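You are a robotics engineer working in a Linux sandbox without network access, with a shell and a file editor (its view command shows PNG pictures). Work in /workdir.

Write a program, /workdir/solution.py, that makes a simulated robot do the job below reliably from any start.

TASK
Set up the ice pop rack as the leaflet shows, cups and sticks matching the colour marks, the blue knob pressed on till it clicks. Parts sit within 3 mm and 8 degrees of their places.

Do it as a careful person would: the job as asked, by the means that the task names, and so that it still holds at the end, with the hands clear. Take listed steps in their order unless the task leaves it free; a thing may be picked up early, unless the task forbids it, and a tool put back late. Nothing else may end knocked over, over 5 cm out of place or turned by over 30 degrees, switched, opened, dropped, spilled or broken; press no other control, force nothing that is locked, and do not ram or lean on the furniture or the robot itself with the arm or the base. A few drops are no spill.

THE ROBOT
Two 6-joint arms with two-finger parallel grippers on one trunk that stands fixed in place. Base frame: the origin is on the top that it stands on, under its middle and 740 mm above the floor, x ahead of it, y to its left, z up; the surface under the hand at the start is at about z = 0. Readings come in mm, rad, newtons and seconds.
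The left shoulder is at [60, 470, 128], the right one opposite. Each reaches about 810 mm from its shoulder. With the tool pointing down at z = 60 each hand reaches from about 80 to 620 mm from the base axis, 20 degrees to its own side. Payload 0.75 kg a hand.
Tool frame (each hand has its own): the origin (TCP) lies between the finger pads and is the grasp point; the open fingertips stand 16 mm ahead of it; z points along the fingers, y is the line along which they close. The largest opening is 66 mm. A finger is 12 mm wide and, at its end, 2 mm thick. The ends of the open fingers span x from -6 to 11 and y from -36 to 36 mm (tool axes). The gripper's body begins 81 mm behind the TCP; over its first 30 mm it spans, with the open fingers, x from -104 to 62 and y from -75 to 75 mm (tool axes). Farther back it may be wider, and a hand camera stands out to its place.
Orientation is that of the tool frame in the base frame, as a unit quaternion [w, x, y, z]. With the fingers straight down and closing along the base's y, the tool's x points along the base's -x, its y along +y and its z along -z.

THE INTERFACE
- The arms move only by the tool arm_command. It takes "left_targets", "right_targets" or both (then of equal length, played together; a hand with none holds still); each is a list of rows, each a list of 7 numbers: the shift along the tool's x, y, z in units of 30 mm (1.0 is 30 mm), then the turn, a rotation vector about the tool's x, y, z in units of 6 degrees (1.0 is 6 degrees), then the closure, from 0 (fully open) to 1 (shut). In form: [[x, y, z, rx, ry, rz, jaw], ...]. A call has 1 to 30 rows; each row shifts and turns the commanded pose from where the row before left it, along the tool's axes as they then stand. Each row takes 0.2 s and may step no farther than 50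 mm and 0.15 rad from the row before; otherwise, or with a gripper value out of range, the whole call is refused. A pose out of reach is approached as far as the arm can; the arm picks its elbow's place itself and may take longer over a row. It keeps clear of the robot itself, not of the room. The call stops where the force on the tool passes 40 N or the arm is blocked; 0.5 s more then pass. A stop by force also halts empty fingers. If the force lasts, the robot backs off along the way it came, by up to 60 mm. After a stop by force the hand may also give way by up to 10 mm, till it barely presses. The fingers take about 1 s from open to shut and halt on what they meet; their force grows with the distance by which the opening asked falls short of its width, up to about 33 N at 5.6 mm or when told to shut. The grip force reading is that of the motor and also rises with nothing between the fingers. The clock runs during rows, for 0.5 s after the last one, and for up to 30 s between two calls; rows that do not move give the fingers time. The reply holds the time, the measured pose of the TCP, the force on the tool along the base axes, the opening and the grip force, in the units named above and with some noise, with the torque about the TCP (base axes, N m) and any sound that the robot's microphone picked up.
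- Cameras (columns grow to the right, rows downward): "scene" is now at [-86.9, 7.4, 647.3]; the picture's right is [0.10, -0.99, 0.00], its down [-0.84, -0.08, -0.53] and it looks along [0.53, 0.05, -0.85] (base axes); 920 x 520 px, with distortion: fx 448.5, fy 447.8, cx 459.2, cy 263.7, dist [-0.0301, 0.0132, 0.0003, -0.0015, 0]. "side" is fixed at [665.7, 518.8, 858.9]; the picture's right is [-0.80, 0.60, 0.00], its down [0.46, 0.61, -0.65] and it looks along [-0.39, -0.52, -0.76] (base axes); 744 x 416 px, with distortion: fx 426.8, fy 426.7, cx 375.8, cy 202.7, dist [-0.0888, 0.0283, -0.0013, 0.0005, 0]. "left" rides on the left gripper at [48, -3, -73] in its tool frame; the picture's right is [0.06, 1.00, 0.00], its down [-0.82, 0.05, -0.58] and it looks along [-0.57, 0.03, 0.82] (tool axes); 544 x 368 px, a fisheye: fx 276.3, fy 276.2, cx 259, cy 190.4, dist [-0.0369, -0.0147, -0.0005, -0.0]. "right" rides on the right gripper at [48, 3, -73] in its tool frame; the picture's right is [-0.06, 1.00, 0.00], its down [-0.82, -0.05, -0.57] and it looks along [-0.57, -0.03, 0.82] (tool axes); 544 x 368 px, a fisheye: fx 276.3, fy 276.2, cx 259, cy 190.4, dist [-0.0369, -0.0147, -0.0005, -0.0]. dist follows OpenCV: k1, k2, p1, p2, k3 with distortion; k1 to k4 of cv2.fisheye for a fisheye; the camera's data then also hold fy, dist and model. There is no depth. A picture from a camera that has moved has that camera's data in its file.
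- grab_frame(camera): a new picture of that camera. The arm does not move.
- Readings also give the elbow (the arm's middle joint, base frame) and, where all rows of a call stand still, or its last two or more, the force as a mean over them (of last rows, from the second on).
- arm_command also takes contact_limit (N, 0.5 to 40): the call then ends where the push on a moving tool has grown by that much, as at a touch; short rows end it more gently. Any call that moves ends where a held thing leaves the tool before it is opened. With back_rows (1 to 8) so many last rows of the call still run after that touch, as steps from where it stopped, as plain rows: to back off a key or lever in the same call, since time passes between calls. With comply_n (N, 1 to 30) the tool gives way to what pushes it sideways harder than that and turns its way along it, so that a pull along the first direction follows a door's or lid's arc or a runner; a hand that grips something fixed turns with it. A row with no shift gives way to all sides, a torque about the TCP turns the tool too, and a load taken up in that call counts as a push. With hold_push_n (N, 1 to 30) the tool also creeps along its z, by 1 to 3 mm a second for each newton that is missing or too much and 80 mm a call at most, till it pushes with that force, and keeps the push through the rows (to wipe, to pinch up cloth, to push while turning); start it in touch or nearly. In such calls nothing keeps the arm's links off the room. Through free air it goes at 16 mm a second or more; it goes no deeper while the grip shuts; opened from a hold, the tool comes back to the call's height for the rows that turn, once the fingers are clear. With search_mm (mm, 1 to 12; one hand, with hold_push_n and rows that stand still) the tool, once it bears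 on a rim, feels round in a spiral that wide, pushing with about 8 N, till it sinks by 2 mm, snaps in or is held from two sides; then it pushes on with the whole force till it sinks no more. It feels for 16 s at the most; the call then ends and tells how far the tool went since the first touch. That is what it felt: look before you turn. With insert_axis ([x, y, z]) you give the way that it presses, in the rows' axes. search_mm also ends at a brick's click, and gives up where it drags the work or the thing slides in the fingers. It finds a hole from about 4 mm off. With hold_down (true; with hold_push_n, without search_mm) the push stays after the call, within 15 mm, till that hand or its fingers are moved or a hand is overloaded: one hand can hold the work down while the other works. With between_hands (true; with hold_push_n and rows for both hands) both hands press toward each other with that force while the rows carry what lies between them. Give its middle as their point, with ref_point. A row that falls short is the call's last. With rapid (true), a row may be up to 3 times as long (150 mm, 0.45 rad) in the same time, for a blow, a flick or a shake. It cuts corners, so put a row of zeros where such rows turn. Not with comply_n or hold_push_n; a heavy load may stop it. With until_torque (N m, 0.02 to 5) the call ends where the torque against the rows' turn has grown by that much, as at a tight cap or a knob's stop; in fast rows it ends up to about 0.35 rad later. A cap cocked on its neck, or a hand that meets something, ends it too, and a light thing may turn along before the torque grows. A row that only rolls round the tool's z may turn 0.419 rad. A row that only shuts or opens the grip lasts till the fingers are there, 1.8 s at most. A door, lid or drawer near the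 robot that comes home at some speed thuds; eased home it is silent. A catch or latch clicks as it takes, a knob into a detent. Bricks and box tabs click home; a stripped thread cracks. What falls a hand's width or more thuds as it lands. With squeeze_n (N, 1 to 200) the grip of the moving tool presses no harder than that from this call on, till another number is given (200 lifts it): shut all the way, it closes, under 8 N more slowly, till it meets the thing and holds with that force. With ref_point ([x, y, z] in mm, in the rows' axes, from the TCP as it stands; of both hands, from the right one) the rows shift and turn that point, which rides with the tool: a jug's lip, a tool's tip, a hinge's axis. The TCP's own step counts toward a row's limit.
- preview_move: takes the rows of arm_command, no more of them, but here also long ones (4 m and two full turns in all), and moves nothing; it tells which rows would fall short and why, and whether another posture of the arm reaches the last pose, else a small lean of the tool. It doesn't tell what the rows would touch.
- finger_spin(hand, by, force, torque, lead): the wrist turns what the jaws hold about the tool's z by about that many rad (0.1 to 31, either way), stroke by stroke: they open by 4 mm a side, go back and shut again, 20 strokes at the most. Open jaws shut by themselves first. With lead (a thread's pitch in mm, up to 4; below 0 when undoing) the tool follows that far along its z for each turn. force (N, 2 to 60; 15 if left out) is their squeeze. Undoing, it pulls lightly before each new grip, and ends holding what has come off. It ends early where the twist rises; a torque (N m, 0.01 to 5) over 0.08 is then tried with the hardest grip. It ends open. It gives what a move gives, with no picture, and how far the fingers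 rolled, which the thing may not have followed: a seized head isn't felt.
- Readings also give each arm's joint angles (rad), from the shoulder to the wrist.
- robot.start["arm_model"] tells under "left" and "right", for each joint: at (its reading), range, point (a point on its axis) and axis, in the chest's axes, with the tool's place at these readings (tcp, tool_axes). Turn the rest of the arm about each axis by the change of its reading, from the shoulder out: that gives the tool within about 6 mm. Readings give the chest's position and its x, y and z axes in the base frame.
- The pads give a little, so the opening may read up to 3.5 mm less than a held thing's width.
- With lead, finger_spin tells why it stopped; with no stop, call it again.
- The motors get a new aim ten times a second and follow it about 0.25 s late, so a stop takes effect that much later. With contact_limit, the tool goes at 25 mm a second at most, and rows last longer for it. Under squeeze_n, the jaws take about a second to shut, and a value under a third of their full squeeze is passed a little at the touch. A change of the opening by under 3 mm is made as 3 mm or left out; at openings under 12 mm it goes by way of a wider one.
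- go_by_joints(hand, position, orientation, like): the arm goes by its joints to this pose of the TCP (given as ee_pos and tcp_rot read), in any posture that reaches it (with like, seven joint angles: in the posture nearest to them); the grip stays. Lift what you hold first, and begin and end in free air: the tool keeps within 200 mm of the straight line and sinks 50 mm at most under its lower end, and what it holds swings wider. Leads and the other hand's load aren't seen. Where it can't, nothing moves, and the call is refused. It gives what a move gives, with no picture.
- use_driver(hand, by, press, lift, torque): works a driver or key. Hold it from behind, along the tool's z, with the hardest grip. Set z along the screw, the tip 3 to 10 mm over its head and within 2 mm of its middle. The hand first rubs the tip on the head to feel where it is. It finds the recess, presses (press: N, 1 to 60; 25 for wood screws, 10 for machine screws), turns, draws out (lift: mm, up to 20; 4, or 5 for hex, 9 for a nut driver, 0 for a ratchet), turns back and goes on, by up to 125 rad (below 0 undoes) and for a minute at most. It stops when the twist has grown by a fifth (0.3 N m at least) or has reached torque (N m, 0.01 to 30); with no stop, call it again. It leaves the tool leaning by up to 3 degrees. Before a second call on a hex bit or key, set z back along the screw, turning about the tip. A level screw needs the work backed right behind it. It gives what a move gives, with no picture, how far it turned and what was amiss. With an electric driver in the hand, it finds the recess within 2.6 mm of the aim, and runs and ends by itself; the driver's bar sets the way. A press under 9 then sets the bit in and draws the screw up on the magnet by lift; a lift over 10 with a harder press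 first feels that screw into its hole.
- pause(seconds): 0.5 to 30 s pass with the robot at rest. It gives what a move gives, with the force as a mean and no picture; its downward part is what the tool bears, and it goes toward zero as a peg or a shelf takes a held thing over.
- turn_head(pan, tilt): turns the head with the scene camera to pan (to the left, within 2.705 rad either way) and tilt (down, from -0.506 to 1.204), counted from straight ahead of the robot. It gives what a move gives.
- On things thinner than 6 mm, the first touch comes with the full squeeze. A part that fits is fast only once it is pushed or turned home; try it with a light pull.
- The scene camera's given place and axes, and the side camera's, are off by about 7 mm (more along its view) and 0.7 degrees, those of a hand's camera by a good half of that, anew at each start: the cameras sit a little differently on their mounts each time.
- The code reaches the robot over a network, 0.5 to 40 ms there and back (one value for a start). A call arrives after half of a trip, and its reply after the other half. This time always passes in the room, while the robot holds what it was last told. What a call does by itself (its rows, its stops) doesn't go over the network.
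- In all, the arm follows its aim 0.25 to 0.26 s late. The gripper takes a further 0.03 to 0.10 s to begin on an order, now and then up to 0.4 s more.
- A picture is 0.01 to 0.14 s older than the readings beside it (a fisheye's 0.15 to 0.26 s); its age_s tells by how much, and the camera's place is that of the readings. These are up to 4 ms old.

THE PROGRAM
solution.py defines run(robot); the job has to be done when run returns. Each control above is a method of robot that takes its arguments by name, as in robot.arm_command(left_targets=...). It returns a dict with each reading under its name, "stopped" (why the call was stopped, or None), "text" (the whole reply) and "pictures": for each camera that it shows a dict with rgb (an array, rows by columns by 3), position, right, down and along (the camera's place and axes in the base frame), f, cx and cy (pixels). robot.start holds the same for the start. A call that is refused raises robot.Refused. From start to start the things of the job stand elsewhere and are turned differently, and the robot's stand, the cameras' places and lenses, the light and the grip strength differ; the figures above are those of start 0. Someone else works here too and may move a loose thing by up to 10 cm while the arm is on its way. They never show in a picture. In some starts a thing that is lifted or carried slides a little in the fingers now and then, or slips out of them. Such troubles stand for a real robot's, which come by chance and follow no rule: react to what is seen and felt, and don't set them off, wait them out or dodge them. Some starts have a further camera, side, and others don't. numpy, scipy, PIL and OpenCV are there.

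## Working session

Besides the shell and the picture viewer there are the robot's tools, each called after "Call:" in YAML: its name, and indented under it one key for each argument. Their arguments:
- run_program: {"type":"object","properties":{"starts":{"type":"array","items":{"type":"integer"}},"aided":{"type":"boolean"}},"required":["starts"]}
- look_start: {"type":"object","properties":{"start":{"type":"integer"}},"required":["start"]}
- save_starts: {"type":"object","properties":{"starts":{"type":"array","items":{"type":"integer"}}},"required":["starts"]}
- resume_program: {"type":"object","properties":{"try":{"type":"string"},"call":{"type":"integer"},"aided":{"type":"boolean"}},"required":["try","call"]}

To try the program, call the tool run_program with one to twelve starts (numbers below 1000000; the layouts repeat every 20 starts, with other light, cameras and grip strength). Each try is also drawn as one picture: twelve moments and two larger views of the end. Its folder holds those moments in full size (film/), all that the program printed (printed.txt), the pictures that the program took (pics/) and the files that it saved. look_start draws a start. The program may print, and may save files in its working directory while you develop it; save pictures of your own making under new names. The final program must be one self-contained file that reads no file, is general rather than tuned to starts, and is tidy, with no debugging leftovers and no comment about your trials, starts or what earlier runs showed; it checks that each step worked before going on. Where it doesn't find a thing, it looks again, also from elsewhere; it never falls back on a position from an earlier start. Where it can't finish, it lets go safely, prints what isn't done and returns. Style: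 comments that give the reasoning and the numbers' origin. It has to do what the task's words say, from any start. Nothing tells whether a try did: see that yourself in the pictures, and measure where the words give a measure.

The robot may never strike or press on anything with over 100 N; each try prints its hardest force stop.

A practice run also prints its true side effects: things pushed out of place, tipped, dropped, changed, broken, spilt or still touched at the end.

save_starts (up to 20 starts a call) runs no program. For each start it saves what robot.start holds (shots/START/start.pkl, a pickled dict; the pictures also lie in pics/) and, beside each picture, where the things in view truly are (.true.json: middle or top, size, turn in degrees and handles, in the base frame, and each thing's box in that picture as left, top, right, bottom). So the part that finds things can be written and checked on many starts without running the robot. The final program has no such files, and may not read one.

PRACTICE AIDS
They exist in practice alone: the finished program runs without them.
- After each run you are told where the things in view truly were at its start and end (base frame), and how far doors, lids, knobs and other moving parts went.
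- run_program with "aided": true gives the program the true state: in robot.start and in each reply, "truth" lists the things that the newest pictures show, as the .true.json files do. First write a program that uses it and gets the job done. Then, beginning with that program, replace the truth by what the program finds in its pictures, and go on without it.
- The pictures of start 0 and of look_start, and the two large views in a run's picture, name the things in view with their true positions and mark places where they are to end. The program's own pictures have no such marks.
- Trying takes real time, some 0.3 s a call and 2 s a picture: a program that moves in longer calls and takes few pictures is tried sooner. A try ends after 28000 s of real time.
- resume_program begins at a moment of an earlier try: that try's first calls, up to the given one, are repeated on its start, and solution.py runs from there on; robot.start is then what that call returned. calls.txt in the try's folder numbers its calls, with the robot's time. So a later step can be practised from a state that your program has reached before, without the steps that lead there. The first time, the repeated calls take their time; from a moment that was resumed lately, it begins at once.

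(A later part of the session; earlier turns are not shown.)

```bash
cd /workdir; ls -la . src dev; wc -l src/*
```

```text
.:
total 152
drwxr-xr-x  8 agent agent   4096 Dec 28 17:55 .
drwxr-xr-x 22 root  root    4096 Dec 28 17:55 ..
drwxr-xr-x  2 agent agent   4096 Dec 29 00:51 dev
drwxr-xr-x  2 agent agent   4096 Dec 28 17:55 pics
drwxr-xr-x 52 agent agent   4096 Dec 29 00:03 runs
drwxr-xr-x 22 agent agent   4096 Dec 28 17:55 shots
-rw-r--r--  1 agent agent 113666 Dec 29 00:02 solution.py
drwxr-xr-x  2 agent agent   4096 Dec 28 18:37 src
drwxr-xr-x  3 agent agent   4096 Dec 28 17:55 start0

dev:
total 384
drwxr-xr-x 2 agent agent   4096 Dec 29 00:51 .
drwxr-xr-x 8 agent agent   4096 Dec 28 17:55 ..
-rw-r--r-- 1 agent agent   2482 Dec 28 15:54 basic.py
-rw-r--r-- 1 agent agent    714 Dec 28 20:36 build.py
-rw-r--r-- 1 agent agent  21588 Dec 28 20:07 e1.py
-rw-r--r-- 1 agent agent    380 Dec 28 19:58 ed.py
-rw-r--r-- 1 agent agent    286 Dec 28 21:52 flt.py
-rw-r--r-- 1 agent agent   2849 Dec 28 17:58 geo.py
-rw-r--r-- 1 agent agent   1727 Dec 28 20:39 grab.py
-rw-r--r-- 1 agent agent   4356 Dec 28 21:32 hooks.py
-rw-r--r-- 1 agent agent   1172 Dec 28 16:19 kin0.py
-rw-r--r-- 1 agent agent    907 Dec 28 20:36 leads.py
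-rw-r--r-- 1 agent agent   1549 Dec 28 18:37 lib.py
-rw-r--r-- 1 agent agent   2480 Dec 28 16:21 m1.py
-rw-r--r-- 1 agent agent   2093 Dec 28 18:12 m10.py
-rw-r--r-- 1 agent agent   1403 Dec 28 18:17 m11.py
-rw-r--r-- 1 agent agent   1328 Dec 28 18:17 m12.py
-rw-r--r-- 1 agent agent    814 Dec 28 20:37 m13.py
-rw-r--r-- 1 agent agent    398 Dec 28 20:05 m14.py
-rw-r--r-- 1 agent agent    542 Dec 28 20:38 m15.py
-rw-r--r-- 1 agent agent    675 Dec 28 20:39 m16.py
-rw-r--r-- 1 agent agent    464 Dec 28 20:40 m17.py
-rw-r--r-- 1 agent agent   1091 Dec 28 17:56 m2.py
-rw-r--r-- 1 agent agent   2871 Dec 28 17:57 m3.py
-rw-r--r-- 1 agent agent   1504 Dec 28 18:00 m4.py
-rw-r--r-- 1 agent agent    379 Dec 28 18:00 m5.py
-rw-r--r-- 1 agent agent   2700 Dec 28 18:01 m6.py
-rw-r--r-- 1 agent agent   2730 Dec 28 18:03 m7.py
-rw-r--r-- 1 agent agent   1311 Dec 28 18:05 m8.py
-rw-r--r-- 1 agent agent    482 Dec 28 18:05 m9.py
-rw-r--r-- 1 agent agent   1074 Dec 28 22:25 m_aim.py
-rw-r--r-- 1 agent agent   1217 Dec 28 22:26 m_aim2.py
-rw-r--r-- 1 agent agent   1807 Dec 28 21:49 m_col.py
-rw-r--r-- 1 agent agent    731 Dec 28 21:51 m_col2.py
-rw-r--r-- 1 agent agent 159684 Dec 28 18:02 obs3.pkl
-rwxr-xr-x 1 agent agent    120 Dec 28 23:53 py
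-rw-r--r-- 1 agent agent    718 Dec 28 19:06 replay.py
-rw-r--r-- 1 agent agent    479 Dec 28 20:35 sh.py
-rw-r--r-- 1 agent agent    665 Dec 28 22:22 state.py
-rw-r--r-- 1 agent agent   1123 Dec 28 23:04 t_dips.py
-rw-r--r-- 1 agent agent   1920 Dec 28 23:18 t_drop.py
-rw-r--r-- 1 agent agent    618 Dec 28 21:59 t_grip.py
-rw-r--r-- 1 agent agent    794 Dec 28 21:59 t_grips.py
-rw-r--r-- 1 agent agent   1045 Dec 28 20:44 t_hover.py
-rw-r--r-- 1 agent agent    565 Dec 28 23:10 t_moved.py
-rw-r--r-- 1 agent agent   1973 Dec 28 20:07 t_plan.py
-rw-r--r-- 1 agent agent    498 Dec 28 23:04 t_slides.py
-rw-r--r-- 1 agent agent   2212 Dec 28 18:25 t_survey.py
-rw-r--r-- 1 agent agent   1290 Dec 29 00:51 t_trouble.py
-rw-r--r-- 1 agent agent   1925 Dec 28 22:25 util.py
-rw-r--r-- 1 agent agent   1605 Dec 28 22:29 x_dip.py
-rw-r--r-- 1 agent agent   1872 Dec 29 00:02 x_lay.py

src:
total 140
drwxr-xr-x 2 agent agent  4096 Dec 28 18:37 .
drwxr-xr-x 8 agent agent  4096 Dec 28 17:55 ..
-rw-r--r-- 1 agent agent   287 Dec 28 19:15 00_head.py
-rw-r--r-- 1 agent agent  1589 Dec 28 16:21 10_geometry.py
-rw-r--r-- 1 agent agent  6034 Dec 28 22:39 20_shapes.py
-rw-r--r-- 1 agent agent  6225 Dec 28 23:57 25_parts.py
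-rw-r--r-- 1 agent agent  5025 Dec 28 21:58 27_body.py
-rw-r--r-- 1 agent agent  7129 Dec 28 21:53 30_view.py
-rw-r--r-- 1 agent agent 10177 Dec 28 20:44 40_fit.py
-rw-r--r-- 1 agent agent 16525 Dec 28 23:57 50_world.py
-rw-r--r-- 1 agent agent 11109 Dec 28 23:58 60_arm.py
-rw-r--r-- 1 agent agent 13881 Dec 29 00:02 70_plan.py
-rw-r--r-- 1 agent agent 29456 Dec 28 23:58 80_job.py
    13 src/00_head.py
    78 src/10_geometry.py
   124 src/20_shapes.py
    95 src/25_parts.py
   105 src/27_body.py
   145 src/30_view.py
   181 src/40_fit.py
   279 src/50_world.py
   217 src/60_arm.py
   267 src/70_plan.py
   555 src/80_job.py
  2059 total
```

```bash
cd /workdir; cat src/60_arm*
```

```text
# ---------------------------------------------------------------- moving a soft arm

STIFFNESS = np.array([60, 200, 500, 40, 150, 10])   # of the joints in N m a radian, from pushes at several reaches


class Slipped(Exception):
    """The part has left the fingers."""


def jacobian(hand, q, point):
    """Shift of a point of the tool and turn of the tool, in the base axes, for a radian at each joint."""
    T = tool_at(hand, q)
    return np.column_stack([miss(T, tool_at(hand, q + d), point) / 1e-5 for d in 1e-5 * np.eye(6)])


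def miss(T, goal, point):
    return np.r_[apply(goal, point) - apply(T, point), Rotation.from_matrix(goal[:3, :3] @ T[:3, :3].T).as_rotvec()]


class Lag:
    """How far each joint's aim has to lead the joint, which friction and the arm's weight hold back.

    The lead is weights . (1, load, way, way * |load|), with way = +-1 as the joint turns. It differs from
    start to start, so a Kalman filter learns the weights; it begins with those of test moves, in mrad."""
    WEIGHTS = [(0, 0, 2, 0), (8, -22, 5, 12), (3, -8, 7, 0), (0, 0, 4, 0), (0, 0, 5, 0), (0, 0, 3.5, 0)]
    SPREADS = [(3, 1, 1, 1), (12, 25, 3, 4), (8, 20, 3, 3), (3, 20, 2, 3), (4, 30, 2, 5), (3, 1, 2, 1)]
    SCATTER = np.array([1.0, 1.5, 2.0, 3.0, 3.0, 3.0]) / 1000   # of where a joint comes to rest

    def __init__(self, hand):
        self.hand = hand
        self.weights = np.array(self.WEIGHTS) / 1000
        self.spread = np.array([np.diag(np.square(s)) for s in np.array(self.SPREADS) / 1000])

    def terms(self, q, way):
        load = -jacobian(self.hand, q, (0, 0, -100))[2] / 500
        return np.c_[np.ones(6), load, way, way * np.abs(load)]

    def lead(self, q, way):
        return (self.weights * self.terms(q, way)).sum(1)

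    def learn(self, q, way, lead):
        for j, terms in enumerate(self.terms(q, way)):
            if way[j]:
                self.spread[j] += np.diag([0.7, 0, 0.4, 0]) ** 2 * self.SCATTER[j] ** 2
                gain = self.spread[j] @ terms / (terms @ self.spread[j] @ terms + self.SCATTER[j] ** 2)
                self.weights[j] += gain * (lead[j] - self.weights[j] @ terms)
                self.spread[j] -= np.outer(gain, terms @ self.spread[j])


class Arm:
    """One arm. `angles` are as read, `q` and `tool` as they truly are, and `aim` is what the motors were told."""

    def __init__(self, robot, hand):
        self.robot, self.hand = robot, hand
        self.offsets, self.mount, self.lag = np.zeros(6), camera_mount(hand), Lag(hand)
        self.jaw = 0.0
        self.load = self.grip = None   # the thing in the fingers, and its pose in the tool's frame
        self.width = 0.0               # the opening with which it was taken
        self.drift = np.zeros(3)       # how far off its place this hand's camera has lately seen the rack
        self.clicked = False
        self.read(robot.start)
        self.aim, self.adrift = self.angles, True

    def read(self, reply):
        self.reply = reply
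        self.angles, self.opening = joints_read(self.hand, reply), reply[self.hand + "_width"]
        self.lift = reply[self.hand + "_contact_force"][2]
        self.clicked |= any(word in str(reply.get("heard")) for word in ("snap", "click"))

    @property
    def q(self):
        return self.angles + self.offsets

    @property
    def tool(self):
        return tool_at(self.hand, self.q)

    def bodies(self, q=None, opening=None):
        q = self.q if q is None else q
        own = arm_bodies(self.hand, q, self.opening if opening is None else opening)
        return own + ([(self.load.kind.hull, own[0][1] @ self.grip)] if self.load else [])

    def send(self, aims, **options):
        """Give the motors these aims, a row for each, or more where one would be too long.
        Gives whether the rows ran to their end."""
        chain = [self.aim]
        for aim in aims:
            far, turn = gap(tool_at(self.hand, chain[-1]), tool_at(self.hand, aim))
            chain += list(np.linspace(chain[-1], aim, 2 + int(max(far / 45, turn / 0.135)))[1:])
        poses = [tool_at(self.hand, aim) for aim in chain]
        rows = [[*(as_nudge(inv(a) @ b) / np.repeat([30, 6 * DEG], 3)).tolist(), self.jaw] for a, b in zip(poses, poses[1:])]
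        for first in range(0, len(rows), 30):
            self.read(self.robot.arm_command(**{self.hand + "_targets": rows[first:first + 30]}, **options))
            stopped = self.reply["stopped"]
            self.aim = chain[min(first + 30, len(rows))]
            if stopped:
                note("stop", stopped)  #D
                self.aim, self.adrift = self.angles, True
            if self.load and self.opening < self.width - 6:
                raise Slipped
            if stopped:
                return False
        return True

    def anchor(self):
        """Rows are steps from the last aim, which a stop leaves unsure; this gives the arm an outright one."""
        if self.adrift:
            T = tool_at(self.hand, self.aim)
            turn = np.roll(Rotation.from_matrix(T[:3, :3]).as_quat(), 1)
            with contextlib.suppress(self.robot.Refused):
                self.read(self.robot.go_by_joints(hand=self.hand, position=T[:3, 3].tolist(), orientation=turn.tolist(),
                                                  like=list(self.reply[self.hand + "_joint angles"])))
                self.adrift = False

    def aim_for(self, q, way, held):
        """The aim that takes each joint to q going that way. One with no way keeps its aim, and its friction holds it."""
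        return np.where(way != 0, q - self.offsets + self.lag.lead(q, way), held)

    def follow(self, path):
        """Take the joints through a list of true angles."""
        self.anchor()
        path = np.vstack([self.q, path])
        ways = np.sign(np.diff(path, axis=0)) * (np.abs(path - path[0]).max(0) > Lag.SCATTER / 3)
        aims = [self.aim]
        for q, way in zip(path, [ways[0], *ways]):
            aims.append(self.aim_for(q, way, aims[-1]))
        done = self.send(aims[1:] + aims[-1:])
        if done:
            self.lag.learn(self.q, ways[-1], self.aim - self.angles)
        return done

    def glide(self, T, stride=15.0):
        """Move the tool straight to T, by `stride` mm a row."""
        far, turn = gap(self.tool, T)
        shares = np.linspace(0, 1, 2 + int(max(far / stride, turn / 0.06)))[1:]
        path = [joints_for(self.hand, between(self.tool, T, s)) for s in shares]
        return min(map(leeway, path)) > -0.04 and self.follow(path)

    def feel(self, T, stride, push=7.0):
        """Move the tool straight down to T, `stride` mm a call, till something holds it back. Gives whether it got there."""
        start, far = self.tool, gap(self.tool, T)[0]
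        way = unit(T[:3, 3] - start[:3, 3])
        return self.grope(lambda s: joints_for(self.hand, shifted(between(start, T, min(s / far, 1)), max(s - far, 0) * way)),
                          way, far, stride, push)

    def dip(self, by):
        """Like feel, but by the shoulder alone, and with the first 9 mm in one go. Friction keeps the other joints
        where they are, so the tool strays by half a mm, not by three; and its arc is nearly upright, since the work
        lies about as high as the shoulder."""
        start = self.q
        return self.grope(lambda s: swung(self.hand, start, -s), -UP, by, 4, 7, along=5)

    def grope(self, track, way, far, stride, push, along=0.0):
        """Follow track(mm) -> angles till the tool has gone `far` along `way`, or bears `push` N more, or trails by 9 mm.
        The robot's own stop at a touch is of no use here: each joint that turns round changes the force read by
        up to 25 N. Only its upward part stays steady on the way down, at 4 to 10 N."""
        self.anchor()
        start, q, got, calm = self.tool[:3, 3], self.q, 0.0, 10.0
        # A joint that is to stay is aimed at the middle of its friction's band, where it is safest from jolts.
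        held = self.angles + self.lag.lead(q, np.zeros(6))
        while got < far - 0.5:
            along += np.clip(far - got, 1, stride)
            goal = track(along)
            ways = np.sign(goal - q) * (np.abs(goal - q) > Lag.SCATTER / 5)
            if not self.send([self.aim_for(q + share * (goal - q), ways, held) for share in (0.3, 0.7, 1)]):
                return False
            q, held = np.where(ways != 0, goal, q), self.aim
            got, calm = (self.tool[:3, 3] - start) @ way, min(calm, max(self.lift, 4))
            note("feel", along, got, far, self.tool[:3, 3] - start, self.reply[self.hand + "_contact_force"])  #D
            if along > got + 9 or self.lift > calm + push:
                break
        return got >= far - 0.5

    def trim(self, T, point, tolerance, tries=4):
        """Bring a point of the tool and the tool's turn to T, within tolerances along and about the base axes.
        Each joint that moves adds its own scatter, so only those move that are worth it."""
        for _ in range(tries):
            error = miss(self.tool, T, point) / tolerance
            if np.abs(error).max() < 1:
                return True
            J = jacobian(self.hand, self.q, point) / np.array(tolerance)[:, None]
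            options = []
            for used in itertools.product((0, 1), repeat=6):
                step = np.linalg.lstsq(J * used, error, rcond=None)[0] * used
                options.append((norm(J @ step - error) ** 2 + norm(J * used * Lag.SCATTER) ** 2 / 2, step))
            step = min(options, key=lambda o: o[0])[1]
            if not step.any() or leeway(self.q + step) < -0.04 or not self.follow([self.q + step]):
                break
        return np.abs(miss(self.tool, T, point) / tolerance).max() < 1

    def bend(self, q):
        """How far the aims have to lead for the fingertips to push down by a newton. Each joint is a spring of its own,
        so an aim that is merely lower would push outward nearly as hard as down."""
        return -jacobian(self.hand, q, PAD)[2] / 1000 / STIFFNESS

    def wipe(self, by, force):
        """Move the fingertips sideways while they push down."""
        path = [joints_for(self.hand, shifted(self.tool, s * by)) for s in np.linspace(0, 1, 2 + int(norm(by) / 6))]
        ways = np.sign(np.gradient(path, axis=0))
        self.send([self.aim_for(q, way, self.aim) + force * self.bend(q) for q, way in zip(path, ways)])

    def press(self, limit):
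        """Push straight down till something clicks or the force read passes `limit`, and ease off again."""
        aim, bend = self.aim, self.bend(self.q)
        for force in range(8, 70, 4):
            if self.clicked or self.lift > limit:
                break
            if not self.send([aim + force * bend]):
                return
            note("press", force, self.tool[:3, 3], self.reply[self.hand + "_contact_force"], self.reply[self.hand + "_torque"], (self.aim - self.angles) * 1000)  #D
        self.send([aim])

    def set_jaws(self, opening):
        self.jaw = float(1 - min(opening, WIDEST) / WIDEST)
        self.send([self.aim])
```

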